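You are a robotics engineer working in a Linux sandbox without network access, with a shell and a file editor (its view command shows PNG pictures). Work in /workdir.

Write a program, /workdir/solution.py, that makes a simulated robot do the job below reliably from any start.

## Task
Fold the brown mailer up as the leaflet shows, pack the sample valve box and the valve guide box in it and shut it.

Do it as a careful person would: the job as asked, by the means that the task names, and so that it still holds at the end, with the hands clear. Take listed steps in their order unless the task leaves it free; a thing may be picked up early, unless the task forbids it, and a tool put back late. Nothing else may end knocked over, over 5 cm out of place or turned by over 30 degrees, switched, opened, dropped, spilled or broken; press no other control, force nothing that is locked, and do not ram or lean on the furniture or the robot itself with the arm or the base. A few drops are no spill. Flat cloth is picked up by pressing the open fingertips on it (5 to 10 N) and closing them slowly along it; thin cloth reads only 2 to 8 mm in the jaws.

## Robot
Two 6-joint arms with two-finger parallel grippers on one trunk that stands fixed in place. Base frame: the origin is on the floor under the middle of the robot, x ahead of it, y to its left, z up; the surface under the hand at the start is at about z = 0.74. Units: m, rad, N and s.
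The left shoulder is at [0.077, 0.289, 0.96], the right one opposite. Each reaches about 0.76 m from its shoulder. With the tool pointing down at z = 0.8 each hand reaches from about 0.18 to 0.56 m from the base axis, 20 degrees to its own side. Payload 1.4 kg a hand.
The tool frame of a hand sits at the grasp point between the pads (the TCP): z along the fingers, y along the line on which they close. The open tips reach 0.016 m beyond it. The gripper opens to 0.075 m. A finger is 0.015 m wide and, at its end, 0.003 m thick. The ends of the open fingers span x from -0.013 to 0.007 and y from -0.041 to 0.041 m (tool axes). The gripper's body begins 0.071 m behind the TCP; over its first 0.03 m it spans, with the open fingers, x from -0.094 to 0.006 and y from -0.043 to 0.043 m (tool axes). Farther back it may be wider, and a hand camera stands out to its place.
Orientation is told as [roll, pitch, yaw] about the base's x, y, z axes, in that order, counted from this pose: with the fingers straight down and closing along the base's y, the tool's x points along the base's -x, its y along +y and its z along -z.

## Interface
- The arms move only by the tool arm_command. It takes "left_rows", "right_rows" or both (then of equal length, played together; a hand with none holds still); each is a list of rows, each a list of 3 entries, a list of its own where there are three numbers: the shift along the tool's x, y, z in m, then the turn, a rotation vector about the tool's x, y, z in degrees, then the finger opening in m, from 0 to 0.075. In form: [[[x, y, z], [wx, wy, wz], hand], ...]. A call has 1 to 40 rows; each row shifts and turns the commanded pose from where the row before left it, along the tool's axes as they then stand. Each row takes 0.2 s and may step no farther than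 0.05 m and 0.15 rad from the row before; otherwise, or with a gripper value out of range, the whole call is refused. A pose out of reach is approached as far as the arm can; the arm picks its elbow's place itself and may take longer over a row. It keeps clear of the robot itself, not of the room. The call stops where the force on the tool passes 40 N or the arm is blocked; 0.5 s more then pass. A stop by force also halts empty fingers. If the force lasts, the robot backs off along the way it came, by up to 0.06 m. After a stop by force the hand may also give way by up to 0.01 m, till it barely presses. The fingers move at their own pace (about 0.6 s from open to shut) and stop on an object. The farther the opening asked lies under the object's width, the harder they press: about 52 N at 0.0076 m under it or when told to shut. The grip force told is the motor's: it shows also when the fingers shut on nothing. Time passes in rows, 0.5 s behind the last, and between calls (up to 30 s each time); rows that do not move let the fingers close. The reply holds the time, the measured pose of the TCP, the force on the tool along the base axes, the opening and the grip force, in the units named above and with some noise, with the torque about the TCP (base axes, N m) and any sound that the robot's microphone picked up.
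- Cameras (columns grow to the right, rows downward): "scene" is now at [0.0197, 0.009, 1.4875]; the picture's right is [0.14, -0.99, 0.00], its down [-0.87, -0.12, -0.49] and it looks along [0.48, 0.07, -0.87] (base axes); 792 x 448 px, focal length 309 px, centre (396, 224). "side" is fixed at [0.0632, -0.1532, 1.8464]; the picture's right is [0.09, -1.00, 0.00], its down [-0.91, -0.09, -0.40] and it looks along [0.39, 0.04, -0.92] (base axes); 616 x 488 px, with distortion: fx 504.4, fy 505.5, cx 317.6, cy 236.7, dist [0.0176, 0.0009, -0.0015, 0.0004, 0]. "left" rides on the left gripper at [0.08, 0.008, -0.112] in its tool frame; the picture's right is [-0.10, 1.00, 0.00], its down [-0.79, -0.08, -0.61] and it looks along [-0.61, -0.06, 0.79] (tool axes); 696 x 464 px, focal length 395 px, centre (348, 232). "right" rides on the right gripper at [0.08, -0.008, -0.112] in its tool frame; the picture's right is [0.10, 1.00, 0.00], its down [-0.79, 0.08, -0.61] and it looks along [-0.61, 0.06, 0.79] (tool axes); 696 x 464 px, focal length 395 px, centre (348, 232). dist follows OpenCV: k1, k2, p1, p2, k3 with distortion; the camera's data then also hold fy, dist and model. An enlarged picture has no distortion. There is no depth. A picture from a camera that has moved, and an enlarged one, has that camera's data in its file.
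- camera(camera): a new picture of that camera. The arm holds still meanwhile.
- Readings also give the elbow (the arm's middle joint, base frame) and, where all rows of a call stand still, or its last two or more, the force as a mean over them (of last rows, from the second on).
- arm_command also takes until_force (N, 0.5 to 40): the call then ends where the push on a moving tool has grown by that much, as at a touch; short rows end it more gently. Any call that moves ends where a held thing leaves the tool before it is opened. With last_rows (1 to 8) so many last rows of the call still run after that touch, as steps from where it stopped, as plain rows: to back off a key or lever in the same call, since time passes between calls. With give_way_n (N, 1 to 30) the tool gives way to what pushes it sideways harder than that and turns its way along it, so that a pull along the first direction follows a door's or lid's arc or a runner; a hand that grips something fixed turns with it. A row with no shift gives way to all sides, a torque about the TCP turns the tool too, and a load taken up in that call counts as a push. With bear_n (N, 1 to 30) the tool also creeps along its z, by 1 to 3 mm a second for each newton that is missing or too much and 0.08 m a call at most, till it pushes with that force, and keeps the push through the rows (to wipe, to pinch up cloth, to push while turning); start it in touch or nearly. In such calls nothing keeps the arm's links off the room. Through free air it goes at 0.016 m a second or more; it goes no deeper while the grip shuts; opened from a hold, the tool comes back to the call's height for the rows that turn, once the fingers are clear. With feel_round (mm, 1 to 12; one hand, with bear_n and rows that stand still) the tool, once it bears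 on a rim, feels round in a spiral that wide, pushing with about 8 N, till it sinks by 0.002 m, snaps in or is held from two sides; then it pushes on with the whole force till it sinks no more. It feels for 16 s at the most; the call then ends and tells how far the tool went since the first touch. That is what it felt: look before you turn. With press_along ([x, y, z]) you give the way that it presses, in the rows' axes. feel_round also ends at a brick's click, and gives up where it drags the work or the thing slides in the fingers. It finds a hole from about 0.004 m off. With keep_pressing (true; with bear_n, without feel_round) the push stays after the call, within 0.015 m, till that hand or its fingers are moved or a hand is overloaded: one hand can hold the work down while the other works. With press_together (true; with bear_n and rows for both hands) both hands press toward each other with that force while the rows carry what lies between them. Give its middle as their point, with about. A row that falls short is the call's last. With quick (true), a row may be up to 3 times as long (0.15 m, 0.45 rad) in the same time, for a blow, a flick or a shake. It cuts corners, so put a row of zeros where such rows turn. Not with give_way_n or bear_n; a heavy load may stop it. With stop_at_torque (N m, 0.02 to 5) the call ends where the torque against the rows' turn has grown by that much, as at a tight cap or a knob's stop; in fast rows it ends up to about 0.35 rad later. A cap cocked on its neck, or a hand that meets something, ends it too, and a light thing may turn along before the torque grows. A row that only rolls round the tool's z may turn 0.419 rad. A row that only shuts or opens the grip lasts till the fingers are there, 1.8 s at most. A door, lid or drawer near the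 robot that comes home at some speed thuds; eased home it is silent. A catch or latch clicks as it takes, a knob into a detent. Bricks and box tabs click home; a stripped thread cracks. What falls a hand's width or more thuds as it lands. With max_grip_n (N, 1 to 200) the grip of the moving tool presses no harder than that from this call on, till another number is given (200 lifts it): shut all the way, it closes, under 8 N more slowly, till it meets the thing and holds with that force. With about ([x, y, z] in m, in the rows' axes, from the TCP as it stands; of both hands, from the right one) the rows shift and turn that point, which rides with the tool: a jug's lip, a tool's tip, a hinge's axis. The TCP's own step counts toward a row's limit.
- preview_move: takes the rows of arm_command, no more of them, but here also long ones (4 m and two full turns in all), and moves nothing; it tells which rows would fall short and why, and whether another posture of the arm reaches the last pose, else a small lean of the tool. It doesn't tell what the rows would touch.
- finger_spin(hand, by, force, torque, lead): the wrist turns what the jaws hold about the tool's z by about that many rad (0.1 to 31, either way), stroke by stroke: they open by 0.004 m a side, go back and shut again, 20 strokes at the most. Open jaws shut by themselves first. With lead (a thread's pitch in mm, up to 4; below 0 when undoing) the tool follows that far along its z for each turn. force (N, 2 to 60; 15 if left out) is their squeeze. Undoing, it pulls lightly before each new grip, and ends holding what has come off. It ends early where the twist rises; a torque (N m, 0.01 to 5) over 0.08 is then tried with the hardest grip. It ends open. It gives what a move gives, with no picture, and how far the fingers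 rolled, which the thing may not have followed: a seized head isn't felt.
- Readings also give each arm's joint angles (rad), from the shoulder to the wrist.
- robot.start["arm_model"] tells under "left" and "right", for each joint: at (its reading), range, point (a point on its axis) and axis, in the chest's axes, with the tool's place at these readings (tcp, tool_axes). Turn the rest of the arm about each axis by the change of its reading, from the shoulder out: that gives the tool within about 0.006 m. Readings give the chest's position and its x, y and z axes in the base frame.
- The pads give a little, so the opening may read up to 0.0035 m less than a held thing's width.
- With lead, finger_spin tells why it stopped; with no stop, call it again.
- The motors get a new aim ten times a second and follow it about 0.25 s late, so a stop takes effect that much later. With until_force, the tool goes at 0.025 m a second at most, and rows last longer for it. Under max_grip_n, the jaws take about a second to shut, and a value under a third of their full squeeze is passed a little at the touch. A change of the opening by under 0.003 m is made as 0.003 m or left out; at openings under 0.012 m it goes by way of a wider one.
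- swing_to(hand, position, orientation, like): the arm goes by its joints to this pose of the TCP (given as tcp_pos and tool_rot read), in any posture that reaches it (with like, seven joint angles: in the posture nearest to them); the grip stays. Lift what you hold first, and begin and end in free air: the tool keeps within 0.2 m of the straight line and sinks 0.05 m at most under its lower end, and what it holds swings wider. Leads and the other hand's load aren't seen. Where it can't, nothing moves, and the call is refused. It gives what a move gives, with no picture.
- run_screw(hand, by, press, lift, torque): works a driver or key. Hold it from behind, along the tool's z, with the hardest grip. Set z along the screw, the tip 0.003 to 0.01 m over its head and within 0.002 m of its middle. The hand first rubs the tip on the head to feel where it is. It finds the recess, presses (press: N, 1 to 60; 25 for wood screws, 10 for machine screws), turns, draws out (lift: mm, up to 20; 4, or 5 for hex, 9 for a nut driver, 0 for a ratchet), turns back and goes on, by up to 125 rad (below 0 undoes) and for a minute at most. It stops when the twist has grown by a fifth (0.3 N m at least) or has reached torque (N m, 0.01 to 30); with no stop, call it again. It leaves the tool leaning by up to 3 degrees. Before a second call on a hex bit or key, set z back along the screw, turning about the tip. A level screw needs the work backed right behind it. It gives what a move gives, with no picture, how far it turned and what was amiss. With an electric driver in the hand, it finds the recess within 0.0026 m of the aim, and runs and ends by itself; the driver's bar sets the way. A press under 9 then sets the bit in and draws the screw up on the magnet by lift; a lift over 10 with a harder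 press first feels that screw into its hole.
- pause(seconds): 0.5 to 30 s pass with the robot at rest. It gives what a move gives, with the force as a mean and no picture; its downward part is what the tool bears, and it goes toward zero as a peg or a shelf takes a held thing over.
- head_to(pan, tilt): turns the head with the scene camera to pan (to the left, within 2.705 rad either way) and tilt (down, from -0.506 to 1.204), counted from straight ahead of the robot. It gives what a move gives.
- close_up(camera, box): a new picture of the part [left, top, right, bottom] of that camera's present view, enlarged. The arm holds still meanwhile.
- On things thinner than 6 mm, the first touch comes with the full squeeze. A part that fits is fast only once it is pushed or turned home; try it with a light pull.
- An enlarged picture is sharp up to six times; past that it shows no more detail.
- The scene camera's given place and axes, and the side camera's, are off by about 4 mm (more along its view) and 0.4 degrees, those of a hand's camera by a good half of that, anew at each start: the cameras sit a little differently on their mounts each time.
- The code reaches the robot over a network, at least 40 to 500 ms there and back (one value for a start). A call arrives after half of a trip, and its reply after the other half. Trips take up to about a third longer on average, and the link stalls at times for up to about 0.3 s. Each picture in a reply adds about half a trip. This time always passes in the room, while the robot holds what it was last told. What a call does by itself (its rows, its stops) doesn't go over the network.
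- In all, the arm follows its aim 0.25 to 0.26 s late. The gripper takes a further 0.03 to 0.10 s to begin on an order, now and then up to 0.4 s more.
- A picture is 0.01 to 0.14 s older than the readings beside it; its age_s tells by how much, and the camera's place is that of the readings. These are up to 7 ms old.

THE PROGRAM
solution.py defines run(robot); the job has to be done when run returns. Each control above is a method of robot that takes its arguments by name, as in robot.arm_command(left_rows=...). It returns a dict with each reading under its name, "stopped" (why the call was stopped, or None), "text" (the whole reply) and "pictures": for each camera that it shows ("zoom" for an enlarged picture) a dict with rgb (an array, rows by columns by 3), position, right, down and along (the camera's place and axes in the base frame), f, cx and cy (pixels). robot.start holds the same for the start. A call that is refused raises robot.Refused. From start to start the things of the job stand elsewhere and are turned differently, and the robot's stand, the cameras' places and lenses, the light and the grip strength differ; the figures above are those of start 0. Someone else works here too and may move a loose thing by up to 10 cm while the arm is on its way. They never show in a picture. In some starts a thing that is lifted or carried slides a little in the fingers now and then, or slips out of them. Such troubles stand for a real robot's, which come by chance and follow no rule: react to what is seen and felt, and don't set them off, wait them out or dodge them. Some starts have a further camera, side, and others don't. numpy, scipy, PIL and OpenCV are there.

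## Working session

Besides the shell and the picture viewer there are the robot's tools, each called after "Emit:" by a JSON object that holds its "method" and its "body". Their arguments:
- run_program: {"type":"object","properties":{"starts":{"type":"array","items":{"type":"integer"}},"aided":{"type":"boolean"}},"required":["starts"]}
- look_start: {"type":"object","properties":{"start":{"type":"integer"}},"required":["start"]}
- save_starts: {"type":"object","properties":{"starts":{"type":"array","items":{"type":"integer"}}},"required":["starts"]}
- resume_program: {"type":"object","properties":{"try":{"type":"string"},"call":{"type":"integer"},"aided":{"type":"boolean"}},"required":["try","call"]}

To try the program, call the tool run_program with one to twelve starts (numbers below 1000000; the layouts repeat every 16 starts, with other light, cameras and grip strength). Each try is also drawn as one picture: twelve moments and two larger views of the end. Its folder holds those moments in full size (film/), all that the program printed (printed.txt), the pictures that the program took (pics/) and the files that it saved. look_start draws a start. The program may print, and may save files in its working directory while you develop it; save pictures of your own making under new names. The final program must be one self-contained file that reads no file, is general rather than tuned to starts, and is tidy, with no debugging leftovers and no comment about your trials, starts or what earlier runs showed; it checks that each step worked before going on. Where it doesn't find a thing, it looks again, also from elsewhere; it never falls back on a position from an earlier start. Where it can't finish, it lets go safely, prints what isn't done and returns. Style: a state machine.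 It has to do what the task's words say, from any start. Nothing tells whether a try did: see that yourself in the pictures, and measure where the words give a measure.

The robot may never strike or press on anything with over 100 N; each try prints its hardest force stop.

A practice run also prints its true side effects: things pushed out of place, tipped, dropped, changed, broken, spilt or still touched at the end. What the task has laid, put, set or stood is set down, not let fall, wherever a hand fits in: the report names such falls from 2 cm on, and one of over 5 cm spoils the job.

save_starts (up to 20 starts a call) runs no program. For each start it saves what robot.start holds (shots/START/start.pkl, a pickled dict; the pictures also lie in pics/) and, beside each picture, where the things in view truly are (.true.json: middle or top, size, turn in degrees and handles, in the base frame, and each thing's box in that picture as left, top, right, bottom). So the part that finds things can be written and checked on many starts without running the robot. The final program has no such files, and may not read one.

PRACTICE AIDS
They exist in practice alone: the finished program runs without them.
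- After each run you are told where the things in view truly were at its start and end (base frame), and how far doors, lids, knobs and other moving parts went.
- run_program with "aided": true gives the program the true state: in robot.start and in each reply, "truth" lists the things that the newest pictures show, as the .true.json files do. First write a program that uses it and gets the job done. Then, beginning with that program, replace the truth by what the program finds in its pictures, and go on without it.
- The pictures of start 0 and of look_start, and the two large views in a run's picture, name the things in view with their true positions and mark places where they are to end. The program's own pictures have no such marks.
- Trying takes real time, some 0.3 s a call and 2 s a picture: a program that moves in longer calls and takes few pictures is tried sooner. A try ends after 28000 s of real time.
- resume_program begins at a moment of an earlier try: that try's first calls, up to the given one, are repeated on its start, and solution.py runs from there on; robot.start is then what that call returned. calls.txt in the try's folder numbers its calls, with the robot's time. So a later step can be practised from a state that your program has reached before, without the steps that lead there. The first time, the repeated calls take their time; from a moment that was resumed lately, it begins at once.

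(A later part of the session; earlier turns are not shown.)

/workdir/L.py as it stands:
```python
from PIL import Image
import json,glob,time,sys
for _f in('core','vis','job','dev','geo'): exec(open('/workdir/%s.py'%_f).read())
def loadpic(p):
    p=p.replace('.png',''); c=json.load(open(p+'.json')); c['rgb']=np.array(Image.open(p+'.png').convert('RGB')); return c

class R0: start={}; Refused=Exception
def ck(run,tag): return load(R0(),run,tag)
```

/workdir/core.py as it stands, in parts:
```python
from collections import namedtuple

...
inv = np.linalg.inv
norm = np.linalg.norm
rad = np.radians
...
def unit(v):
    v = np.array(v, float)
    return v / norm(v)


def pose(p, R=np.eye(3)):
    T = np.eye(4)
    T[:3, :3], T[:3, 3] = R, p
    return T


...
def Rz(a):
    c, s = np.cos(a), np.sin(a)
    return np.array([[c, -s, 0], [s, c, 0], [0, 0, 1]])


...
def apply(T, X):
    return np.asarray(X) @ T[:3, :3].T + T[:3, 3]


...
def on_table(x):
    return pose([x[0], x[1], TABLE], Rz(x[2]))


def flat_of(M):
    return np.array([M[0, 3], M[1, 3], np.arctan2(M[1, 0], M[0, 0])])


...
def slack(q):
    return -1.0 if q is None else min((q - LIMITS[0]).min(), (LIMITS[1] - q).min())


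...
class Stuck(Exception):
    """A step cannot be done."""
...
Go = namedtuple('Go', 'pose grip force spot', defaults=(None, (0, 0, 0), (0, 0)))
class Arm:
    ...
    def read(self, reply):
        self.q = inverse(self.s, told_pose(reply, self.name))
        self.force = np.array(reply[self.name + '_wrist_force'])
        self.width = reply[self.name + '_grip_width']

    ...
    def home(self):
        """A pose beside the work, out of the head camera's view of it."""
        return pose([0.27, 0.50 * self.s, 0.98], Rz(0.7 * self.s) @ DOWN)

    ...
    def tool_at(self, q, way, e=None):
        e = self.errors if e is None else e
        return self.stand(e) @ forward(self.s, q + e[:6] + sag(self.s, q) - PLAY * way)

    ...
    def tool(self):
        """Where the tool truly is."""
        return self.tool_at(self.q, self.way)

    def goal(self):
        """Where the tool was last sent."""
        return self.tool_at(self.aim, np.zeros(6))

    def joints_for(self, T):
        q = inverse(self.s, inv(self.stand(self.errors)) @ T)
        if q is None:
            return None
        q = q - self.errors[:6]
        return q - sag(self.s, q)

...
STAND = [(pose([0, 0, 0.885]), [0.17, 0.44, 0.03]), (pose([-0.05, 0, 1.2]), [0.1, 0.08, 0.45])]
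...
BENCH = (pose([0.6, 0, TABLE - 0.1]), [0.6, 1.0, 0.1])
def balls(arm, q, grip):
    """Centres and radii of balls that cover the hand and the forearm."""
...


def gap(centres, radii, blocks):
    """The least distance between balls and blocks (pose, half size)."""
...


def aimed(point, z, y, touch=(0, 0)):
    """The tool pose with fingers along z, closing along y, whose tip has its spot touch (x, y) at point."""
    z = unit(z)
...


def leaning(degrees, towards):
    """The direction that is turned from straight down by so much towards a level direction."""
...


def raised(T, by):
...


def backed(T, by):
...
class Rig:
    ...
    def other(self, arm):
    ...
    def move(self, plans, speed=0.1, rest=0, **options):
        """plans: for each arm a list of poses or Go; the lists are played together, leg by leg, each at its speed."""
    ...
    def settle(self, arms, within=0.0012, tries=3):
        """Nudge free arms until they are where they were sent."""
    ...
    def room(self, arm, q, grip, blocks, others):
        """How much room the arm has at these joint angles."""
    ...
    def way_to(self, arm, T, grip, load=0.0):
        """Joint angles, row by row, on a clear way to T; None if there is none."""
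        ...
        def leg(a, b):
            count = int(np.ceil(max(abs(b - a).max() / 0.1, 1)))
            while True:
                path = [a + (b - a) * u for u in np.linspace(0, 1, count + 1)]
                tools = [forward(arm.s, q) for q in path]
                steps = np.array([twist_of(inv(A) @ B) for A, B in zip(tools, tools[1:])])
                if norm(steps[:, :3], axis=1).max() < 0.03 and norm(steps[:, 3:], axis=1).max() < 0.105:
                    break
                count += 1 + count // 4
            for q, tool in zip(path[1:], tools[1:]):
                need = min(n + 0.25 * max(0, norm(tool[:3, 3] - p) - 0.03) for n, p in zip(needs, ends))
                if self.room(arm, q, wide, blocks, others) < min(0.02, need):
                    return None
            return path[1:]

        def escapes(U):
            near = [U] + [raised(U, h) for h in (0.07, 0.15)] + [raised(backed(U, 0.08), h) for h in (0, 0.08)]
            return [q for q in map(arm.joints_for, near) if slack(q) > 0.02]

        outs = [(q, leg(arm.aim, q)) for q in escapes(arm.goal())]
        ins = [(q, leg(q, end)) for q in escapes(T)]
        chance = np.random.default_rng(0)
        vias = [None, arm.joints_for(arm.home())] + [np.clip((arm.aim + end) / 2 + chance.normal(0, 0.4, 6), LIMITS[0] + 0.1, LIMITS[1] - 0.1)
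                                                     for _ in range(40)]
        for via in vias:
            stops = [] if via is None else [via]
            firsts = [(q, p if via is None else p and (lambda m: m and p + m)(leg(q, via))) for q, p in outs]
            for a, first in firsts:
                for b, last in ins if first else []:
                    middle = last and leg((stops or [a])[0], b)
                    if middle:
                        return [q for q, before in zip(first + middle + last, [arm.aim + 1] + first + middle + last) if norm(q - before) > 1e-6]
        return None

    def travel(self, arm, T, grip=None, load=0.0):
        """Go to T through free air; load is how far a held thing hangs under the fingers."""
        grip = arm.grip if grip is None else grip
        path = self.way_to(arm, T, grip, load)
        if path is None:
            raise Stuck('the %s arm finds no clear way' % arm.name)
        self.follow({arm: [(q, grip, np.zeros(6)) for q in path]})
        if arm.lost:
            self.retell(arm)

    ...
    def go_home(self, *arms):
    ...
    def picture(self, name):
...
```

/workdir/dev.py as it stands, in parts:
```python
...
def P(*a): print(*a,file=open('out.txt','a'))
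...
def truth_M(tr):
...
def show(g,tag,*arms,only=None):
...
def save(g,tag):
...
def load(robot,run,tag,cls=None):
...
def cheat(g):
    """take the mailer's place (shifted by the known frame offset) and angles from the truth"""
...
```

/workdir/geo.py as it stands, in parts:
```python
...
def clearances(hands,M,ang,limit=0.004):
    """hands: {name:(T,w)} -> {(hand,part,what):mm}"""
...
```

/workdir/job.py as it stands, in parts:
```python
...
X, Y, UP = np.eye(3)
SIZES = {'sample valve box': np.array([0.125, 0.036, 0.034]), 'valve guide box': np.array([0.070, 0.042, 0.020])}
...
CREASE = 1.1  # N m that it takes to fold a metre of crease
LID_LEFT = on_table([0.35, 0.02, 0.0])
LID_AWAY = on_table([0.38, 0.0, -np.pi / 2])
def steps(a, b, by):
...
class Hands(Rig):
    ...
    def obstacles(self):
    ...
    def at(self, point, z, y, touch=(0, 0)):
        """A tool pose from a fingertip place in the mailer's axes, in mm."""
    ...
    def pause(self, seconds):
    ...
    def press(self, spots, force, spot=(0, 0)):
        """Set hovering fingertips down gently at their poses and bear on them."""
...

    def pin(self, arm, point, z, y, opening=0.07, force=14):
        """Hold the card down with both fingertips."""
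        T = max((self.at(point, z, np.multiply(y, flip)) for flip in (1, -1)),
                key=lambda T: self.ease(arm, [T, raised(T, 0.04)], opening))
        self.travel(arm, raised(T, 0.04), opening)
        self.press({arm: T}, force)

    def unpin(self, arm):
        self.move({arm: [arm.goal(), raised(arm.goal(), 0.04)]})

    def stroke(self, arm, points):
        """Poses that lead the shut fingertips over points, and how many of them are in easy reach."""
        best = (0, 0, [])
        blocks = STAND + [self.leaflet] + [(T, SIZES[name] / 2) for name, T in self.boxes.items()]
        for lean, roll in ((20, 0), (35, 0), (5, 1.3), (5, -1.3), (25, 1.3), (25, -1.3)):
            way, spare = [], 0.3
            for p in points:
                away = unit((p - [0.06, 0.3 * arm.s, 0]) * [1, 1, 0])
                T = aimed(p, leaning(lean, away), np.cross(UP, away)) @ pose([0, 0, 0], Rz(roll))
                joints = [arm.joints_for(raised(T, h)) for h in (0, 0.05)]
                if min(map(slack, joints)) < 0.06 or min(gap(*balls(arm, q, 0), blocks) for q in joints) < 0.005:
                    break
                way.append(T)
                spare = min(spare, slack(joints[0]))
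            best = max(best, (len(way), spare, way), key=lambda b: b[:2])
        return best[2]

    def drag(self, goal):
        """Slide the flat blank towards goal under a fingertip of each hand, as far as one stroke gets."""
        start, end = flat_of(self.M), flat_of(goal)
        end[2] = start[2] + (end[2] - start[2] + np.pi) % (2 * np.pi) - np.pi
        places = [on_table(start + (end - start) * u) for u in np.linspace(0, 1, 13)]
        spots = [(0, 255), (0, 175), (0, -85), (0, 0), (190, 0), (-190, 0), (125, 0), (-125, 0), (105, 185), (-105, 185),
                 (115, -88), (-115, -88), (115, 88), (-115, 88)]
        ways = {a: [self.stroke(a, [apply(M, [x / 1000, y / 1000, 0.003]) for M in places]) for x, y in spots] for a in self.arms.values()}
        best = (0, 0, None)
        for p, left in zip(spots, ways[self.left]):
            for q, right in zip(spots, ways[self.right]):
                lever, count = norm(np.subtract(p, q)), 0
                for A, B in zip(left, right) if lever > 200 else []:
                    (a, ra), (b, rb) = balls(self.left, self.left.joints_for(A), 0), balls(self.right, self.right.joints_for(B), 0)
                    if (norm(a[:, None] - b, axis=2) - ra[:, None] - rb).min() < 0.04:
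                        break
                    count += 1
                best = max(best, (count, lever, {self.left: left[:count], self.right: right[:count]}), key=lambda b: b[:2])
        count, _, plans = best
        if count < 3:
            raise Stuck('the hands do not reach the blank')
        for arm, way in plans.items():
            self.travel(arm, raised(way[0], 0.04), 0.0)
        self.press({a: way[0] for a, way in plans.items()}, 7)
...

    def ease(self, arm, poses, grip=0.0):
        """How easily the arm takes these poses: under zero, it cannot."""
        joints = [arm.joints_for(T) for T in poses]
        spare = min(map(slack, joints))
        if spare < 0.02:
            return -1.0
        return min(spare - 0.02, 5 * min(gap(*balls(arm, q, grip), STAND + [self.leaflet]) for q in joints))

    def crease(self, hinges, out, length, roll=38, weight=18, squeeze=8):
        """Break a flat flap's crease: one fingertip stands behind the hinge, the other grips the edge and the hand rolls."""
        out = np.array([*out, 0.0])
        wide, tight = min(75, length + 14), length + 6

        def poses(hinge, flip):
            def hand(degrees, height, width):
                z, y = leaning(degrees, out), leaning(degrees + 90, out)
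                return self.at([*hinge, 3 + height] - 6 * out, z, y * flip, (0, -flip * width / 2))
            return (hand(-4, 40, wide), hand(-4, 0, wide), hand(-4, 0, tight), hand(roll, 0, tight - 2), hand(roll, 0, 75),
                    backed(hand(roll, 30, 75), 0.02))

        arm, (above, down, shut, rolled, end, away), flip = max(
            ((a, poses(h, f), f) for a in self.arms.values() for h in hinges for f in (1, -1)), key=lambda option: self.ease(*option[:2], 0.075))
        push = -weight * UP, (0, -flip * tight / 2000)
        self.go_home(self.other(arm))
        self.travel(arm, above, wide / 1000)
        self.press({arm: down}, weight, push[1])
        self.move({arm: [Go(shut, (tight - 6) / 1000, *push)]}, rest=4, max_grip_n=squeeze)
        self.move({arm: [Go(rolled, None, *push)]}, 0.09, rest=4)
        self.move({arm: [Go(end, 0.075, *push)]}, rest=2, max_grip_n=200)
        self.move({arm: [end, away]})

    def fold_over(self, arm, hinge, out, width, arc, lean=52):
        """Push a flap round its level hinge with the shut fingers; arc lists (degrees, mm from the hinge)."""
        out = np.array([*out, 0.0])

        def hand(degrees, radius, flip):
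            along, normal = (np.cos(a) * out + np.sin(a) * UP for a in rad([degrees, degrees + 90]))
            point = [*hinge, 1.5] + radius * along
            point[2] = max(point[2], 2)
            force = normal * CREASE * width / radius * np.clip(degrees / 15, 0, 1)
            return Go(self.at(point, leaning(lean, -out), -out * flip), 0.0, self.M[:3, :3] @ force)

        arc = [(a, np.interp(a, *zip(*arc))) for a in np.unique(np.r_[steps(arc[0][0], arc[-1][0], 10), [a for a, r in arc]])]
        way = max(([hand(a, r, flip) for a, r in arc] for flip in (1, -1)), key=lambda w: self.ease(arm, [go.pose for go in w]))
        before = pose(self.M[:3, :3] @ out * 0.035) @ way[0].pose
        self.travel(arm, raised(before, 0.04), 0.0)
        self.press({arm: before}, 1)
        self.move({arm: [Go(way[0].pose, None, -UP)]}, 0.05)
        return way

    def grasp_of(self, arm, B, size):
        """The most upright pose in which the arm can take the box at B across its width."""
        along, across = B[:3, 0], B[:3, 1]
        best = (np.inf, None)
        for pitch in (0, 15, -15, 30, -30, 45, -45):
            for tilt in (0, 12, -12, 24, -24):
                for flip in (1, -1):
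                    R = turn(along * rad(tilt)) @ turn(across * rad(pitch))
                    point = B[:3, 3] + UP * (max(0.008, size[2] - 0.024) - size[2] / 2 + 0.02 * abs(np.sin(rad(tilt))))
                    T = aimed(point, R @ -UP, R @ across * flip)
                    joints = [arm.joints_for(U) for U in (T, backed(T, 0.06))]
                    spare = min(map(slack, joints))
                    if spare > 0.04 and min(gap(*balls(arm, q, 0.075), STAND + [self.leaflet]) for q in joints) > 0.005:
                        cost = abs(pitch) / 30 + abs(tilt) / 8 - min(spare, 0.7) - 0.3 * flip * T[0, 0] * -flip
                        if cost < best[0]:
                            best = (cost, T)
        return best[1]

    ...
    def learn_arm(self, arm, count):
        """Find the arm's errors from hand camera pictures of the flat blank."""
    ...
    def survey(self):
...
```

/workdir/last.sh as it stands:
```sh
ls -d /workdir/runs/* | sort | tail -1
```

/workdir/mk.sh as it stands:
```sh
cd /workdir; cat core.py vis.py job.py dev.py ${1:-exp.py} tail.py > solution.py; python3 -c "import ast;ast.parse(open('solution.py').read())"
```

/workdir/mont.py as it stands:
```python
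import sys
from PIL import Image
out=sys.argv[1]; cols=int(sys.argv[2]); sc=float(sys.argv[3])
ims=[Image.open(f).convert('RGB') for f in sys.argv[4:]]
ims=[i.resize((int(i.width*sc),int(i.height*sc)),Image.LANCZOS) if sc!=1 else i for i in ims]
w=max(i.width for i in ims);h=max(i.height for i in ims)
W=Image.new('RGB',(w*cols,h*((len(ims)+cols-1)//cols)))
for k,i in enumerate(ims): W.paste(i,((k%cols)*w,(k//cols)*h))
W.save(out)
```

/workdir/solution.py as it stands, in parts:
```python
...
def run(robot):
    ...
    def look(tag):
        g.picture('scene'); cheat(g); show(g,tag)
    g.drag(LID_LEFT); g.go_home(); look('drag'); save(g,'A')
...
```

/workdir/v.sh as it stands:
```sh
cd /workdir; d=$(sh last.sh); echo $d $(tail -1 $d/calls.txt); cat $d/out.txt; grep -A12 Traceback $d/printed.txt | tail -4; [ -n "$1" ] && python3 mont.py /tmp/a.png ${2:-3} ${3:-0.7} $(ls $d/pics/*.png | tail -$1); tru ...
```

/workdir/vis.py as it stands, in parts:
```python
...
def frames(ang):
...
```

```bash
cd /workdir && python3 - <<'E'
s=open('job.py').read()
a=s.index('    def stroke('); b=s.index('    def ease(')
s=s[:a]+'''    def stroke(self, arm, points):
        """Poses that lead the shut fingertips over points, as many of them as are in easy reach."""
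        best = (0, 0, [])
        blocks = STAND + [self.leaflet] + [(T, SIZES[name] / 2) for name, T in self.boxes.items()]
        for lean, roll in ((3, 0), (3, 1), (3, -1), (18, 1), (18, -1), (32, 1), (32, -1)):
            way = []
            for p in points:
                away = unit((p - [0.06, 0.3 * arm.s, 0]) * [1, 1, 0])
                T = aimed(p, leaning(lean, away), np.cross(UP, away)) @ pose([0, 0, 0], Rz(roll * np.pi / 2))
                joints = [arm.joints_for(raised(T, h)) for h in (0, 0.05)]
                if min(map(slack, joints)) < 0.08 or min(gap(*balls(arm, q, 0), blocks) for q in joints) < 0.005:
                    break
                way.append(T)
            best = max(best, (len(way), -lean, way), key=lambda b: b[:2])
        return best[2]

    def slide_blank(self, goal):
        """Catch the flat blank between two fingertips in opposite nooks and slide it towards goal, as far as one stroke gets."""
        start, end = flat_of(self.M), flat_of(goal)
        end[2] = start[2] + (end[2] - start[2] + np.pi) % (2 * np.pi) - np.pi
        places = [on_table(start + (end - start) * u) for u in np.linspace(0, 1, 13)]
        best = (0, None)
        for one, two in (((145, -62), (-145, 62)), ((145, 62), (-145, -62)), ((87, 228), (-145, -62)), ((-87, 228), (145, -62))):
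            for nooks in ((one, two), (two, one)):
                ways = [self.stroke(a, [apply(M, [x / 1000, y / 1000, 0.001]) for M in places])
                        for a, (x, y) in zip((self.left, self.right), nooks)]
                count = 0
                for A, B in zip(*ways):
                    (a, ra), (b, rb) = balls(self.left, self.left.joints_for(A), 0), balls(self.right, self.right.joints_for(B), 0)
                    if (norm(a[:, None] - b, axis=2) - ra[:, None] - rb).min() < 0.03:
                        break
                    count += 1
                best = max(best, (count, [w[:count] for w in ways], nooks), key=lambda b: b[0])
        if best[0] < 3:
            raise Stuck('the hands do not reach the blank')
        count, ways, nooks = best
        plans, landings, ends = {}, {}, {}
        for arm, way, facing, nook in zip((self.left, self.right), ways, ways[::-1], nooks):
            outward = np.r_[np.sign(nook), 0] * 0.009
            landings[arm] = pose(places[0][:3, :3] @ outward) @ way[0]
            ends[arm] = pose(places[count - 1][:3, :3] @ outward) @ way[-1]
            plans[arm] = [Go(T, None, 4 * unit((U - T)[:3, 3]) - 4 * UP) for T, U in zip(way, facing)]
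            self.travel(arm, raised(landings[arm], 0.04), 0.0)
        self.press(landings, 4)
        self.move(plans, [0.02, 0.06], rest=2)
        self.move({a: [T, raised(T, 0.05)] for a, T in ends.items()}, [0.03, 0.1])
        self.M = places[count - 1]

    def turn_tray(self, goal):
        """Take the mailer by its upright front wall and slide it to goal."""
        start, end = flat_of(self.M), flat_of(goal)
        places = [on_table(start + (end - start) * u) for u in np.linspace(0, 1, 9)]
        wall = frames(self.angles)['F']
        options = []
        for arm in self.arms.values():
            for x, lean, flip in itertools.product((-0.04, 0.04), (0, 20, -20), (1, -1)):
                grasp = wall @ aimed([x, -0.098, 0.0015], [np.sin(rad(lean)), np.cos(rad(lean)), 0], UP * flip)
                way = [M @ grasp for M in places]
                options.append((self.ease(arm, way + [backed(way[0], 0.05), backed(way[-1], 0.05)], 0.04) - abs(lean) / 500, arm, way))
        _, arm, way = max(options, key=lambda o: o[0])
        self.go_home(self.other(arm))
        self.travel(arm, backed(way[0], 0.05), 0.04)
        self.move({arm: [way[0]]})
        self.settle([arm], 0.002)
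        self.move({arm: [Go(way[0], 0.0)]}, rest=5, max_grip_n=20)
        self.move({arm: [raised(T, 0.001) for T in way]}, 0.08, rest=2)
        self.move({arm: [Go(way[-1], 0.04)]}, rest=3, max_grip_n=200)
        self.move({arm: [backed(way[-1], 0.05)]})
        self.M = goal

'''+s[b:]
a=s.index('    def fold_over('); b=s.index('    def grasp_of(')
s=s[:a]+'''    def behind(self, panel, angles, point, z, y, force, opening=0.0, spot=(0, 0)):
        """The fingertip pushing on the outer face of a panel, at a point given as on the flat blank."""
        F = frames({**self.angles, **angles})[panel]
        p = apply(F, [point[0] / 1000, point[1] / 1000, -0.002])
        p[2] = max(p[2], 0.002)
        return Go(self.M @ aimed(p, z, y, spot), opening, self.M[:3, :3] @ F[:3, 2] * force, spot)

    def wedge(self, arm, T, out):
        """Slide the fingertips along the bench under a flap's raised edge, to T."""
        before = pose(self.M[:3, :3] @ out * 0.035) @ T
        self.travel(arm, raised(before, 0.04), 0.0)
        self.press({arm: before}, 2)
        self.move({arm: [Go(T, None, -2 * UP)]}, 0.05)

    def raise_wall(self, arm, wall, x, arc, hold=12):
        """Push the front or back wall up and well beyond upright; arc lists (degrees, mm from the hinge)."""
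        out = Y if wall == 'B' else -Y
        arc = [(a, np.interp(a, *zip(*arc))) for a in np.unique(np.r_[steps(arc[0][0], arc[-1][0], 10), [a for a, r in arc]])]
        way = max(([self.behind(wall, {wall: a}, (x, out[1] * (56.5 + r)), leaning(52, -out), out * flip, CREASE * 180 / r * min(1, a / 15))
                    for a, r in arc] for flip in (1, -1)), key=lambda w: self.ease(arm, [go.pose for go in w]))
        self.wedge(arm, way[0].pose, out)
        self.move({arm: way})
        self.pause(hold)
        self.move({arm: [backed(way[-1].pose, 0.13)]})

    def fold_ear(self, arm, wall, hold=11):
        """Push an ear on the arm's side round its upright hinge, well beyond square."""
        side, ear = -arm.s, arm.name[0] + wall + 'E'
        way = []
        for a in steps(-20, 165, 15):
            if wall == 'B':
                heading, lean, point = np.clip(a - 20, -20, 90), 55, (side * 130, 92)
            else:
                heading, lean, point = np.interp(a, (0, 165), (10, -15)), 45, (side * 130, -90)
            towards = -side * np.cos(rad(heading)) * X + np.sin(rad(heading)) * Y
            way.append(self.behind(ear, {ear: a}, point, leaning(lean, towards), np.cross(UP, towards), CREASE * 57 / 40 * (a > 5)))
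        before = pose(self.M[:3, :3] @ X * side * 0.04) @ way[0].pose
        self.travel(arm, before, 0.0)
        self.move({arm: [way[0]]})
        self.settle([arm], 0.002)
        self.move({arm: way})
        self.pause(hold)
        self.move({arm: [go.pose for go in way[:6:-2]] + [raised(backed(way[6].pose, 0.03), 0.04)]})

'''+s[b:]
open('job.py','w').write(s)
s=open('core.py').read()
s=s.replace("from collections","import itertools\nfrom collections"); open('core.py','w').write(s)
E
cat > exp.py <<'E'
def run(robot):
    g=load(robot,'025_start13','P'); L,R=g.left,g.right
    def look(tag):
        g.picture('scene'); cheat(g); show(g,tag)
    for k in range(2):
        d=flat_of(inv(LID_LEFT)@g.M)
        if norm(d[:2])<0.015 and abs(d[2])<0.06: break
        g.slide_blank(LID_LEFT); P('bel',flat_of(g.M)); g.go_home(); g.survey(); P('seen',flat_of(g.M)); show(g,'drag')
    for a in(L,R): P('cal',g.learn_arm(a,8),a.errors[:12])
    g.picture('scene'); g.shift=g.M@inv(truth_M(g.robot.truth)); save(g,'A')
    g.crease([(35,-56.5),(-35,-56.5)],(0,-1),63,weight=22,squeeze=11); g.go_home(); look('Fcrease')
    g.crease([(0,229.1),(30,229.1),(-30,229.1)],(0,1),56,weight=22,squeeze=11); g.go_home(); look('Tcrease'); save(g,'C')
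    g.pin(L,(0,35,3),leaning(35,-Y),X); show(g,'pin',L)
    g.raise_wall(R,'F',35,[(0,48),(160,46)]); show(g,'F',L,R); g.go_home(R); g.unpin(L); g.go_home(L); look('Fdone'); save(g,'F')
    g.pin(R,(188,0,3),leaning(40,Y),X,0.03); show(g,'pin',R)
    g.raise_wall(L,'B',45,[(0,208),(80,205),(100,55),(160,50)]); show(g,'B',L,R); g.go_home(L); g.unpin(R); g.go_home(R); look('Bdone'); save(g,'B')
    g.turn_tray(LID_AWAY); g.go_home(); look('turned'); save(g,'T')
    for a in(R,L):
        h=g.other(a); g.pin(h,(48*a.s,0,3),leaning(35,-a.s*X),Y,0.015)
        for w in 'BF': g.fold_ear(a,w); show(g,'ear',L,R)
        g.go_home(a); g.unpin(h); g.go_home(h); look('ears'); save(g,'E'+a.name[0])
E
sed -i "s/^G\['cheat'\]=.*/G['cheat']=lambda g:g.angles.update({'Fdone':{'F':88},'Bdone':{'B':86}}.get(getattr(g,'_t',0),{}))/" fake.py
sed -i "s/g.picture('scene'); cheat(g); show(g,tag)/g._t=tag; g.picture('scene'); cheat(g); show(g,tag)/" exp.py
sh mk.sh; python3 fake.py 13
```

```text
Traceback (most recent call last):
  File "/workdir/fake.py", line 44, in <module>
    G['_run'](f); print('dry run ok')
    ~~~~~~~~~^^^
  File "<string>", line 942, in run
  File "<string>", line 747, in fold_ear
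  File "<string>", line 419, in travel
x.Stuck: the right arm finds no clear way
```

```bash
cd /workdir && python3 - <<'E'
s=open('fake.py').read()
s=s.replace("G['_run'](f); print('dry run ok')","""def tr(g,arm,T,*a,_o=G['Rig'].travel,**k):
    try: return _o(g,arm,T,*a,**k)
    except Stuck:
        q=arm.joints_for(T); print('goal',T[:3,3],'q',q,'slack',slack(q))
        if q is not None:
            o=g.other(arm); print('rooms',[round(gap(*balls(arm,q,0),[b]),3) for b in [BENCH,g.leaflet]+STAND],'obst',gap(*balls(arm,q,0),g.obstacles()),'all',g.room(arm,q,0,[g.leaflet],balls(o,o.q,o.width)))
        raise
G['Rig'].travel=tr
try: G['_run'](f); print('dry run ok')
except Stuck as e:
    import traceback; print('STUCK',e,[(x.name,x.lineno) for x in traceback.extract_tb(e.__traceback__)][1:5])""")
open('fake.py','w').write(s)
E
python3 fake.py 13
```

```text
goal [ 0.46  -0.178  0.784] q [ 0.016  1.025  1.254  1.311  0.665 -2.053] slack 0.006245701619922439
rooms [np.float64(0.016), np.float64(0.031), np.float64(0.179), np.float64(0.277)] obst 0.02616374562325353 all 0.031116102606473087
STUCK the right arm finds no clear way [('run', 942), ('fold_ear', 747), ('tr', 45), ('travel', 419)]
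```

```bash
cd /workdir && sed -i 's/np.clip(a - 20, -20, 90)/np.clip(a - 20, -5, 90)/' job.py && sh mk.sh; python3 fake.py 13
```

```text
goal [0.27 0.5  0.98] q [-0.766  0.186  1.613  1.279  1.593 -0.047] slack 0.25718238569520535
rooms [np.float64(0.226), np.float64(0.727), np.float64(0.123), np.float64(0.231)] obst 0.2749397827313255 all 0.12305112203499054
STUCK the left arm finds no clear way [('run', 943), ('go_home', 435), ('tr', 45), ('travel', 419)]
```

```bash
cd /workdir && python3 - <<'E'
s=open('job.py').read()
s=s.replace('''key=lambda T: self.ease(arm, [T, raised(T, 0.04)], opening))
        self.travel(arm, raised(T, 0.04), opening)''','''key=lambda T: self.ease(arm, [T, raised(T, 0.09)], opening))
        self.travel(arm, raised(T, 0.09), opening)''')
s=s.replace("[arm.goal(), raised(arm.goal(), 0.04)]","[arm.goal(), raised(arm.goal(), 0.09)]")
s=s.replace('''        self.move({arm: [go.pose for go in way[:6:-2]] + [raised(backed(way[6].pose, 0.03), 0.04)]})
''','''        self.move({arm: [go.pose for go in way[:6:-2]] + [raised(backed(way[6].pose, 0.03), 0.04)]})
        self.angles[ear] = 90
''')
s=s.replace('''        self.move({arm: [backed(way[-1].pose, 0.13)]})
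''','''        self.move({arm: [backed(way[-1].pose, 0.13)]})
        self.angles[wall] = 87
''')
open('job.py','w').write(s)
E
sh mk.sh; python3 fake.py 13
```

```text
goal [ 0.38  -0.057  0.845] q [ 0.497  0.408  1.916  0.5    1.021 -0.924] slack 0.9858548763348002
rooms [np.float64(0.094), np.float64(0.205), np.float64(0.157), np.float64(0.141)] obst 0.008921905111627174 all 0.15677657026004457
STUCK the right arm finds no clear way [('run', 943), ('pin', 603), ('tr', 45), ('travel', 419)]
```

```bash
cd /workdir && python3 - <<'E'
s=open('core.py').read()
a=s.index('        def escapes(U):'); b=s.index('    def travel(')
s=s[:a]+'''        def escapes(U):
            near = [raised(U, 0.07), backed(U, 0.08), raised(U, 0.15), raised(backed(U, 0.08), 0.08)]
            near += [pose(Rz(a) @ [0.06, 0, 0.04]) @ U for a in np.arange(4) * np.pi / 2]
            return [q for q in map(arm.joints_for, near) if slack(q) > 0.02]

        # Two trees of clear legs grow from the ends until one can be joined to the other.
        trees, chance = [[[arm.aim]], [[end]]], np.random.default_rng(0)
        tries = [escapes(arm.goal()), escapes(T)]
        direct = leg(arm.aim, end)
        for count in range(0 if direct else 600):
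            k = count % 2
            if tries[k]:
                branch, q = trees[k][0], tries[k].pop(0)
            else:
                branch = trees[k][chance.integers(len(trees[k]))]
                pull = arm.joints_for(arm.home()) - branch[-1]
                q = branch[-1] + pull * chance.uniform(0, 1) ** 3 + chance.normal(0, chance.uniform(0.04, 0.3), 6)
            twig = slack(q) > 0.02 and leg(branch[-1], q)
            if twig:
                trees[k].append(branch + twig)
                for facing in sorted(trees[1 - k], key=lambda b: norm(b[-1] - q))[:2]:
                    out, back = (trees[k][-1], facing) if k == 0 else (facing, trees[k][-1])
                    bridge = leg(out[-1], back[-1])
                    if bridge:
                        return out[1:] + bridge + back[-2::-1]
        return direct

'''+s[b:]
s=s.replace('''            for q, tool in zip(path[1:], tools[1:]):
                need = min(n + 0.25 * max(0, norm(tool[:3, 3] - p) - 0.03) for n, p in zip(needs, ends))''','''            for q, tool in zip(path[1:], tools[1:]):
                need = min(n + 0.2 * max(0, norm(tool[:3, 3] - p) - 0.04) for n, p in zip(needs, ends))''')
open('core.py','w').write(s)
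E
sh mk.sh; time python3 fake.py 13
```

```text
dry run ok
real	0m2.599s
user	0m2.737s
sys	0m0.024s
```

Emit:
{"method": "resume_program", "body": {"try": "025_start13", "call": 52, "aided": true}}

```text
start 13: the program ran to its end; ended at 470 s after 133 calls; force stops 0; side effects: none; picture: runs/029_start13/film.png
truly, at the start (base frame, m): brown mailer middle [0.356, -0.043, 0.741], turned -91.0 degrees; sample valve box middle [0.353, 0.221, 0.757], turned -167.0 degrees; brown mailer inside top [0.36, -0.043, 0.743], turned -91.0 degrees; valve guide box middle [0.416, -0.375, 0.75], turned 103.0 degrees; brown mailer left front ear middle [0.27, 0.073, 0.741], turned to -0.0 degrees (shut 90.0, open 0.0); brown mailer left outer wall middle [0.357, 0.082, 0.741], turned to -0.0 degrees (shut 90.0, open 0.0); brown mailer left wall top middle [0.357, 0.117, 0.741], turned to 0.0 degrees (shut 90.0, open 0.0); brown mailer left inner wall middle [0.358, 0.151, 0.741], turned to 0.0 degrees (shut 90.0, open 0.0); brown mailer right front ear middle [0.268, -0.157, 0.741], turned to -0.0 degrees (shut 90.0, open 0.0); brown mailer right outer wall middle [0.354, -0.168, 0.741], turned to -0.0 degrees (shut 90.0, open 0.0); brown mailer right wall top middle [0.354, -0.203, 0.741], turned to 0.0 degrees (shut 90.0, open 0.0); brown mailer front wall middle [0.268, -0.042, 0.741], turned to 0.0 degrees (shut 90.0, open 0.0); brown mailer right inner wall middle [0.354, -0.237, 0.741], turned to 0.0 degrees (shut 90.0, open 0.0); brown mailer left back ear middle [0.444, 0.071, 0.741], turned to 0.0 degrees (shut 90.0, open 0.0); brown mailer right back ear middle [0.441, -0.159, 0.741], turned to 0.0 degrees (shut 90.0, open 0.0);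 brown mailer back wall middle [0.444, -0.044, 0.741], turned to -0.0 degrees (shut 90.0, open 0.0)
truly, at the end (base frame, m): brown mailer middle [0.35, 0.021, 0.742], turned 0.0 degrees; sample valve box middle [0.529, 0.435, 0.757], turned 158.0 degrees; brown mailer inside top [0.35, 0.025, 0.743], turned 0.0 degrees; valve guide box middle [0.386, -0.476, 0.75], turned 179.0 degrees; brown mailer tuck flap middle [0.35, 0.088, 0.94], turned to 19.4 degrees (shut 90.0, open 0.0); brown mailer left lid wing middle [0.244, 0.09, 0.859], turned to 0.1 degrees (shut 90.0, open 0.0); brown mailer lid middle [0.35, 0.09, 0.859], turned to 0.9 degrees (shut 90.0, open 0.0)
truly, parts that move: brown mailer left front ear turns from 90 (shut) to 0 (open) degrees: -0 at the start, -0 to -0 on the way, 0 at the end; brown mailer left outer wall turns from 90 (shut) to 0 (open) degrees: -0 at the start, -0 to 0.6 on the way, 0.2 at the end; brown mailer left wall top turns from 90 (shut) to 0 (open) degrees: 0 at the start, 0 to 0 on the way, -0 at the end; brown mailer left inner wall turns from 90 (shut) to 0 (open) degrees: 0 at the start, 0 to 0 on the way, -0 at the end; brown mailer right front ear turns from 90 (shut) to 0 (open) degrees: -0 at the start, -0 to 0.1 on the way, -0 at the end; brown mailer right outer wall turns from 90 (shut) to 0 (open) degrees: -0 at the start, -0 to 0.7 on the way, 0 at the end; brown mailer right wall top turns from 90 (shut) to 0 (open) degrees: 0 at the start, -0.1 to 0.2 on the way, -0.1 at the end; brown mailer front wall turns from 90 (shut) to 0 (open) degrees: 0 at the start, 0 to 62 on the way, 34 at the end
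```

```bash
cd /workdir && sh v.sh
```

```text
/workdir/runs/029_start13 185 470.3 s camera
bel [ 0.35   0.015 -0.132]
seen [ 0.355  0.004 -0.152]
67 drag M(355 0 1)-9/0
bel [0.35 0.02 0.  ]
seen [ 0.347  0.014 -0.024]
80 drag M(347 10 1)-2/0
cal (8, np.float64(10.93294280453985)) [-0.003  0.008 -0.001  0.061 -0.016 -0.021  0.015  0.005 -0.003  0.002 -0.018  0.   ]
cal (8, np.float64(7.524467902550539)) [ 0.004  0.002  0.007 -0.023  0.014 -0.054 -0.001  0.007  0.    -0.001 -0.016  0.   ]
== saved A call 132 t 318.1
144 Fcrease F=16 M(348 12 1)-2/0
153 Tcrease F=16 T=18 M(348 14 1)-2/0
== saved C call 153 t 363.5
156 pin l e[-4  2  1] F[ 1 -1 14] w70 F=16 T=18 M(348 14 0)-2/0
165 F l e[-4  9  1] F[-1  2 16] w70 r e[ 0  1 -1] F[-1  0  0] w0 F=34 T=18 M(350 25 0)0/0
169 Fdone F=34 T=18 M(350 24 1)0/0
== saved F call 169 t 413.8
174 pin r e[ 0 -3 -1] F[-2 -1 14] w30 F=34 T=18 M(350 24 1)0/0
181 B l e[-2  0  1] F[-2  0  0] w0 r e[ 0 -2 -1] F[-1 -1 15] w30 B=84 F=34 T=19 M(350 21 0)0/0
185 Bdone B=84 F=34 T=19 M(350 21 1)0/0
== saved B call 185 t 470.1
EXC Stuck the left arm finds no clear way [('run', 949), ('turn_tray', 678), ('travel', 427)]
```

```bash
cd /workdir && sed -i 's/roll=38, weight=18, squeeze=8/roll=38, weight=22, squeeze=11/; s/opening=0.07, force=14/opening=0.07, force=20/' job.py && python3 - <<'E'
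s=open('exp.py').read()
a=s.index("    for k in range(2):"); b=s.index("    g.pin(L,(0,35,3)")
s=s[:a]+s[b:]
s=s.replace("'025_start13','P'","'029_start13','C'").replace("g.pin(L,(0,35,3),leaning(35,-Y),X)","g.pin(L,(0,12,3),leaning(45,-Y),X)")
open('exp.py','w').write(s)
E
sh mk.sh; python3 fake.py 13
```

```text
dry run ok
```

Emit:
{"method": "resume_program", "body": {"try": "029_start13", "call": 153, "aided": true}}

```text
start 13: the program ran to its end; ended at 674 s after 88 calls; force stops 0; side effects: none; picture: runs/030_start13/film.png
truly, at the start (base frame, m): brown mailer middle [0.356, -0.043, 0.741], turned -91.0 degrees; sample valve box middle [0.353, 0.221, 0.757], turned -167.0 degrees; brown mailer inside top [0.36, -0.043, 0.743], turned -91.0 degrees; valve guide box middle [0.416, -0.375, 0.75], turned 103.0 degrees; brown mailer left front ear middle [0.27, 0.073, 0.741], turned to -0.0 degrees (shut 90.0, open 0.0); brown mailer left outer wall middle [0.357, 0.082, 0.741], turned to -0.0 degrees (shut 90.0, open 0.0); brown mailer left wall top middle [0.357, 0.117, 0.741], turned to 0.0 degrees (shut 90.0, open 0.0); brown mailer left inner wall middle [0.358, 0.151, 0.741], turned to 0.0 degrees (shut 90.0, open 0.0); brown mailer right front ear middle [0.268, -0.157, 0.741], turned to -0.0 degrees (shut 90.0, open 0.0); brown mailer right outer wall middle [0.354, -0.168, 0.741], turned to -0.0 degrees (shut 90.0, open 0.0); brown mailer right wall top middle [0.354, -0.203, 0.741], turned to 0.0 degrees (shut 90.0, open 0.0); brown mailer front wall middle [0.268, -0.042, 0.741], turned to 0.0 degrees (shut 90.0, open 0.0); brown mailer right inner wall middle [0.354, -0.237, 0.741], turned to 0.0 degrees (shut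 90.0, open 0.0); brown mailer left back ear middle [0.444, 0.071, 0.741], turned to 0.0 degrees (shut 90.0, open 0.0); brown mailer right back ear middle [0.441, -0.159, 0.741], turned to 0.0 degrees (shut 90.0, open 0.0); brown mailer back wall middle [0.444, -0.044, 0.741], turned to -0.0 degrees (shut 90.0, open 0.0)
truly, at the end (base frame, m): brown mailer middle [0.386, -0.002, 0.741], turned -87.0 degrees; sample valve box middle [0.529, 0.435, 0.757], turned 158.0 degrees; brown mailer inside top [0.39, -0.002, 0.743], turned -87.0 degrees; valve guide box middle [0.386, -0.476, 0.75], turned 179.0 degrees; brown mailer left inner wall middle [0.377, 0.192, 0.742], turned to -0.0 degrees (shut 90.0, open 0.0); brown mailer right inner wall middle [0.395, -0.196, 0.743], turned to 0.2 degrees (shut 90.0, open 0.0); brown mailer left wall top middle [0.379, 0.158, 0.742], turned to 1.1 degrees (shut 90.0, open 0.0); brown mailer right wall top middle [0.394, -0.162, 0.742], turned to 1.0 degrees (shut 90.0, open 0.0); brown mailer left front ear middle [0.323, 0.11, 0.772], turned to 1.7 degrees (shut 90.0, open 0.0); brown mailer right front ear middle [0.334, -0.119, 0.772], turned to 1.5 degrees (shut 90.0, open 0.0)
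truly, parts that move: brown mailer left front ear turns from 90 (shut) to 0 (open) degrees: -0 at the start, -21.4 to 1.7 on the way, 1.7 at the end; brown mailer left outer wall turns from 90 (shut) to 0 (open) degrees: -0 at the start, -0 to 0.6 on the way, 0 at the end; brown mailer left wall top turns from 90 (shut) to 0 (open) degrees: 0 at the start, 0 to 1.3 on the way, 1.1 at the end; brown mailer left inner wall turns from 90 (shut) to 0 (open) degrees: 0 at the start, 0 to 0 on the way, -0 at the end; brown mailer right front ear turns from 90 (shut) to 0 (open) degrees: -0 at the start, -21.4 to 1.6 on the way, 1.5 at the end; brown mailer right outer wall turns from 90 (shut) to 0 (open) degrees: -0 at the start, -0 to 0.8 on the way, 0.3 at the end; brown mailer right wall top turns from 90 (shut) to 0 (open) degrees: 0 at the start, -0.2 to 1.3 on the way, 1 at the end; brown mailer front wall turns from 90 (shut) to 0 (open) degrees: 0 at the start, 0 to 144.2 on the way, 85.7 at the end
```

```bash
cd /workdir && sh v.sh
```

```text
/workdir/runs/030_start13 241 673.5 s camera
159 pin l e[-5  1 -1] F[ 2 -4 18] w70 F=16 T=18 M(348 14 0)-1/0
167 F l e[-5  2 -1] F[ 1 -1 20] w70 r e[ 1  1 -1] F[-1  0 -1] w0 F=86 T=18 lFE=-8 rFE=-8 M(348 14 0)-1/0
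171 Fdone F=86 T=18 lFE=-8 rFE=-8 M(348 14 0)-1/0
== saved F call 171 t 417.9
175 pin r e[-3 -2 -3] F[-1 -1 21] w30 F=86 T=18 lFE=-8 rFE=-8 M(348 14 1)-1/0
182 B l e[-2  1  0] F[ 1 -1  0] w0 r e[-3 -3 -3] F[-1 -1 23] w30 B=84 F=86 T=19 lFE=-8 rFE=-8 M(348 13 1)-1/0
186 Bdone B=84 F=86 T=19 lFE=-8 rFE=-8 M(348 13 0)-1/0
== saved B call 186 t 473.9
195 turned B=80 F=85 T=19 lFE=-8 rFE=-8 M(379 1 0)-90/0
== saved T call 195 t 506.4
  ~ 198 the left forearm leant on something, up to 6 N 
210 ear l e[-1 -4 -2] F[ 1  2 18] w15 r e[0 0 1] F[-1  0 -2] w0 B=64 F=85 T=19 lFE=-8 rBE=94 rFE=-8 M(380 -2 0)-88/0
216 ear l e[-2 -4 -2] F[ 2  2 17] w15 r e[-2  1  2] F[-1  1 -1] w0 B=65 F=86 T=19 lFE=-8 rBE=94 rFE=2 M(384 -2 0)-85/0
221 ears B=65 F=86 T=18 lFE=-8 rBE=94 rFE=2 M(384 -2 0)-85/0
== saved Er call 221 t 596.1
232 ear l e[ 0 -2  1] F[ 1 -1 -2] w0 r e[0 2 0] F[ 1 -1 21] w15 B=62 F=86 T=18 lBE=95 lFE=-8 rBE=82 rFE=2 M(384 -2 0)-85/0
237 ear l e[ 2 -1  3] F[ 1  0 -2] w0 r e[1 2 0] F[ 0  0 21] w15 B=63 F=86 T=18 lBE=95 lFE=2 rBE=82 M(386 -2 0)-87/0
241 ears B=63 F=86 T=18 lBE=95 lFE=2 rBE=82 M(386 -2 0)-87/0
== saved El call 241 t 673.3
```

```bash
cd /workdir && python3 lv.py - 210 216; python3 lv.py - r 188 191 198 200 206 213
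```

```text
210 l[-49  -5   1] e[-1 -4 -2] F[ 1  2 18] w15 r[127  11 100] e[0 0 1] F[-1  0 -2] w0 B=64 F=85 T=19 lFE=-8 rBE=94 rFE=-8 M(380 -2 0)-88/0
211 l[-49  -5   1] e[-1 -4 -2] F[ 1  2 18] w15 r[167 -77  31] e[ 0 -1 -2] F[1 1 0] w0 B=64 F=85 T=19 lFE=-8 rBE=94 rFE=-8 M(380 -2 0)-88/0
212 l[-49  -5   1] e[-1 -4 -2] F[ 2  2 18] w15 r[128 -81  31] e[ 2 -5 -2] F[ 1 -1  0] w0 B=64 F=85 T=19 lFE=-8 rBE=94 rFE=-8 M(380 -2 0)-88/0
213 l[-49  -5   1] e[-1 -4 -2] F[ 1  3 18] w15 r[126 -76  33] e[0 0 0] F[0 0 1] w0 B=64 F=85 T=19 lFE=-8 rBE=94 rFE=-8 M(380 -2 0)-88/0
214 l[-50  -5   1] e[-2 -4 -2] F[ 2  4 16] w15 r[ 55 -61  33] e[  2 -15  -3] F[0 0 0] w0 B=65 F=108 T=19 lFE=-8 rBE=94 M(380 -2 0)-88/0
215 l[-50  -5   1] e[-2 -4 -2] F[ 2  2 19] w15 r[ 55 -62  33] e[  2 -16  -3] F[0 0 2] w0 B=65 F=107 T=19 lFE=-8 rBE=94 M(380 -2 0)-88/0
216 l[-51  -4   1] e[-2 -4 -2] F[ 2  2 17] w15 r[129 -24 101] e[-2  1  2] F[-1  1 -1] w0 B=65 F=86 T=19 lFE=-8 rBE=94 rFE=2 M(384 -2 0)-85/0
188 {}
191 {('l', 'tip', 'F'): -4, ('l', 'cam', 'L'): -11}
198 {}
200 {('l', 'tip', 'base'): 2}
206 {('l', 'tip', 'table'): -3, ('l', 'tip', 'base'): -2, ('r', 'finger', 'rW'): 2}
213 {('l', 'tip', 'table'): -3, ('l', 'tip', 'base'): -2, ('r', 'tip', 'rFE'): 4}
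```

View /tmp/a.png

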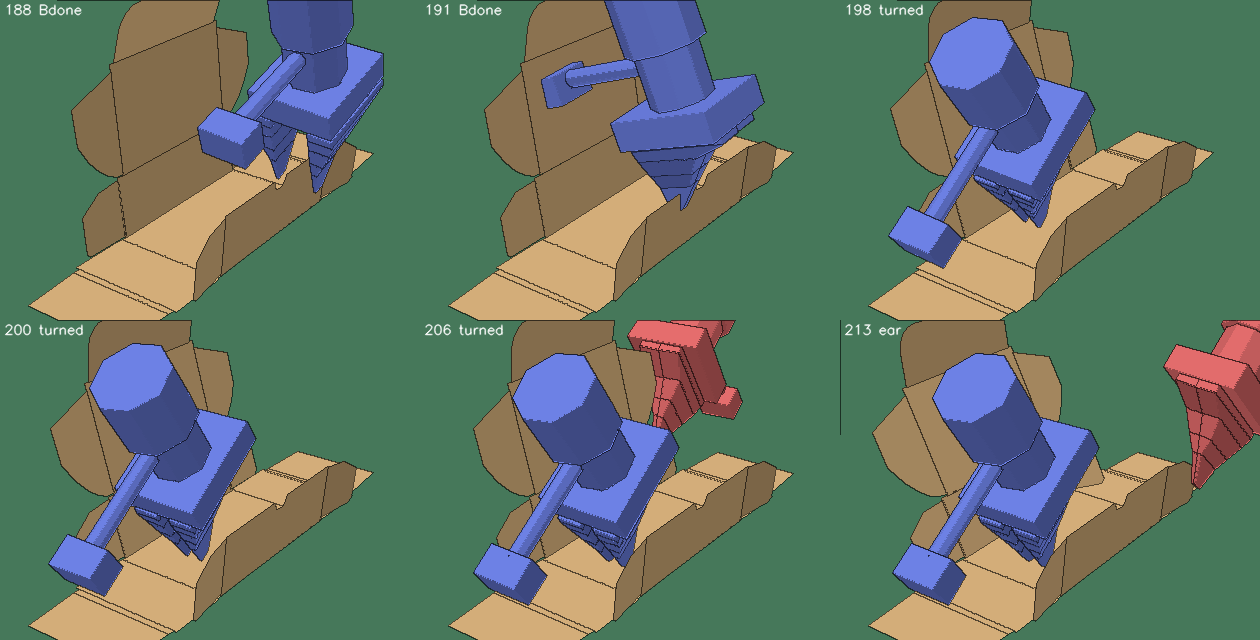

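```bash
cd /workdir && cat > t10.py <<'E'
exec(open('L.py').read())
g=ck('030_start13','T'); a=g.left
T=max((g.at((-48*-1*-1,0,3),leaning(35,X),np.multiply(Y,f)) for f in(1,-1)),key=lambda T:g.ease(a,[T,raised(T,.09)],.015))
print(g.angles['B'],flat_of(g.M))
path=g.way_to(a,raised(T,.09),.015)+[a.joints_for(raised(T,h)) for h in(.06,.03,0)]
for q in path[-12:]:
    U=a.tool_at(q,np.zeros(6)); c,r=balls(a,q,.015); d=[gap(c[i:i+1],r[i:i+1],g.obstacles()) for i in range(len(r))]
    print((apply(inv(g.M),c[14:17])*1000).round().astype(int).tolist(),np.argmin(d),round(min(d)*1000),clearances({'left':(U,.015)},g.M,g.angles,0.02))
E
python3 t10.py; sed -n 196,200p runs/030_start13/calls.txt; python3 lv.py - 187 200; python3 mont.py /tmp/a.png 2 0.8 runs/030_start13/film/*0[4-7]*; ls runs/030_start13/film
```

```text
80.4 [ 0.379  0.005 -1.56 ]
[[-209, -55, 436], [-231, -113, 447], [-252, -171, 458]] 4 59 {}
[[-193, -58, 424], [-218, -114, 438], [-243, -170, 453]] 4 45 {}
[[-178, -62, 412], [-205, -116, 430], [-233, -170, 447]] 4 41 {}
[[-162, -68, 401], [-193, -119, 421], [-223, -171, 441]] 4 48 {}
[[-148, -75, 389], [-180, -124, 412], [-213, -173, 435]] 4 62 {}
[[-133, -83, 378], [-168, -129, 403], [-203, -175, 429]] 1 69 {}
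[[-130, -63, 367], [-163, -109, 394], [-196, -155, 422]] 8 53 {}
[[-129, -42, 354], [-159, -89, 384], [-190, -135, 413]] 8 32 {}
[[-129, -22, 340], [-157, -69, 371], [-186, -115, 403]] 8 14 {}
[[-128, -22, 310], [-155, -65, 347], [-181, -108, 384]] 8 19 {}
[[-128, -22, 279], [-152, -61, 322], [-177, -101, 365]] 6 15 {}
[[-128, -21, 249], [-150, -57, 297], [-171, -92, 344]] 1 0 {('l', 'tip', 'table'): -1, ('l', 'tip', 'base'): -2, ('l', 'finger', 'table'): 19, ('l', 'finger', 'base'): 13, ('l', 'body', 'F'): 16, ('l', 'body', 'B'): 19, ('l', 'body', 'lFE'): 16}
196 515.5 s arm_command
197 516.6 s arm_command
198 518.3 s arm_command
199 519.2 s arm_command
200 520.1 s arm_command
187 l[ 21 -61  82] e[-2  2 -7] F[ 1 -2 -1] w40 B=84 F=86 T=19 lFE=-8 rFE=-8 M(348 13 0)-1/0
188 l[ 40 -59  45] e[0 1 2] F[0 0 0] w40 B=84 F=86 T=19 lFE=-8 rFE=-8 M(348 13 0)-1/0
189 l[ 40 -59  43] e[0 1 0] F[-1  2  1] w40 B=84 F=86 T=19 lFE=-8 rFE=-8 M(348 13 0)-1/0
190 l[ 42 -60  43] e[ 2 -1  0] F[-1  1  1] w3 B=83 F=86 T=19 lFE=-8 rFE=-8 M(348 14 1)-1/0
191 l[-28 -57  44] e[-1  0  0] F[ 1 -2  0] w3 B=80 F=85 T=19 lFE=-8 rFE=-8 M(379 1 1)-90/0
192 l[-28 -56  44] e[0 1 1] F[0 1 0] w40 B=80 F=85 T=19 lFE=-8 rFE=-8 M(379 1 0)-90/0
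193 l[-32 -37  87] e[-1  2 -3] F[ 0  0 -1] w40 B=80 F=85 T=19 lFE=-8 rFE=-8 M(379 1 0)-90/0
194 B=80 F=85 T=19 lFE=-8 rFE=-8 M(379 1 0)-90/0
196 l[-45 -39 122] e[  3 -39  29] F[-1 -2 -1] w15 B=80 F=85 T=19 lFE=-8 rFE=-8 M(379 1 0)-90/0
197 l[-48  -1  95] e[ 0 -1  2] F[-1 -2 -1] w15 B=80 F=85 T=19 lFE=-8 rFE=-8 M(379 1 0)-90/0
198 l[-39  10  16] e[8 9 6] F[-1  0  0] w15 B=73 F=85 T=19 lFE=-8 rFE=-8 M(378 -4 0)-90/0
199 l[-49  -3   7] e[ 0 -3 -3] F[0 0 2] w15 B=73 F=85 T=19 lFE=-8 rFE=-8 M(378 -4 0)-90/0
200 l[-51   0   9] e[-2  0 -1] F[ 0 -1 -2] w15 B=73 F=85 T=19 lFE=-8 rFE=-8 M(378 -4 0)-90/0
00_128s.png
01_155s.png
02_192s.png
03_237s.png
04_281s.png
05_335s.png
06_383s.png
07_445s.png
08_506s.png
09_564s.png
10_634s.png
11_674s.png
```

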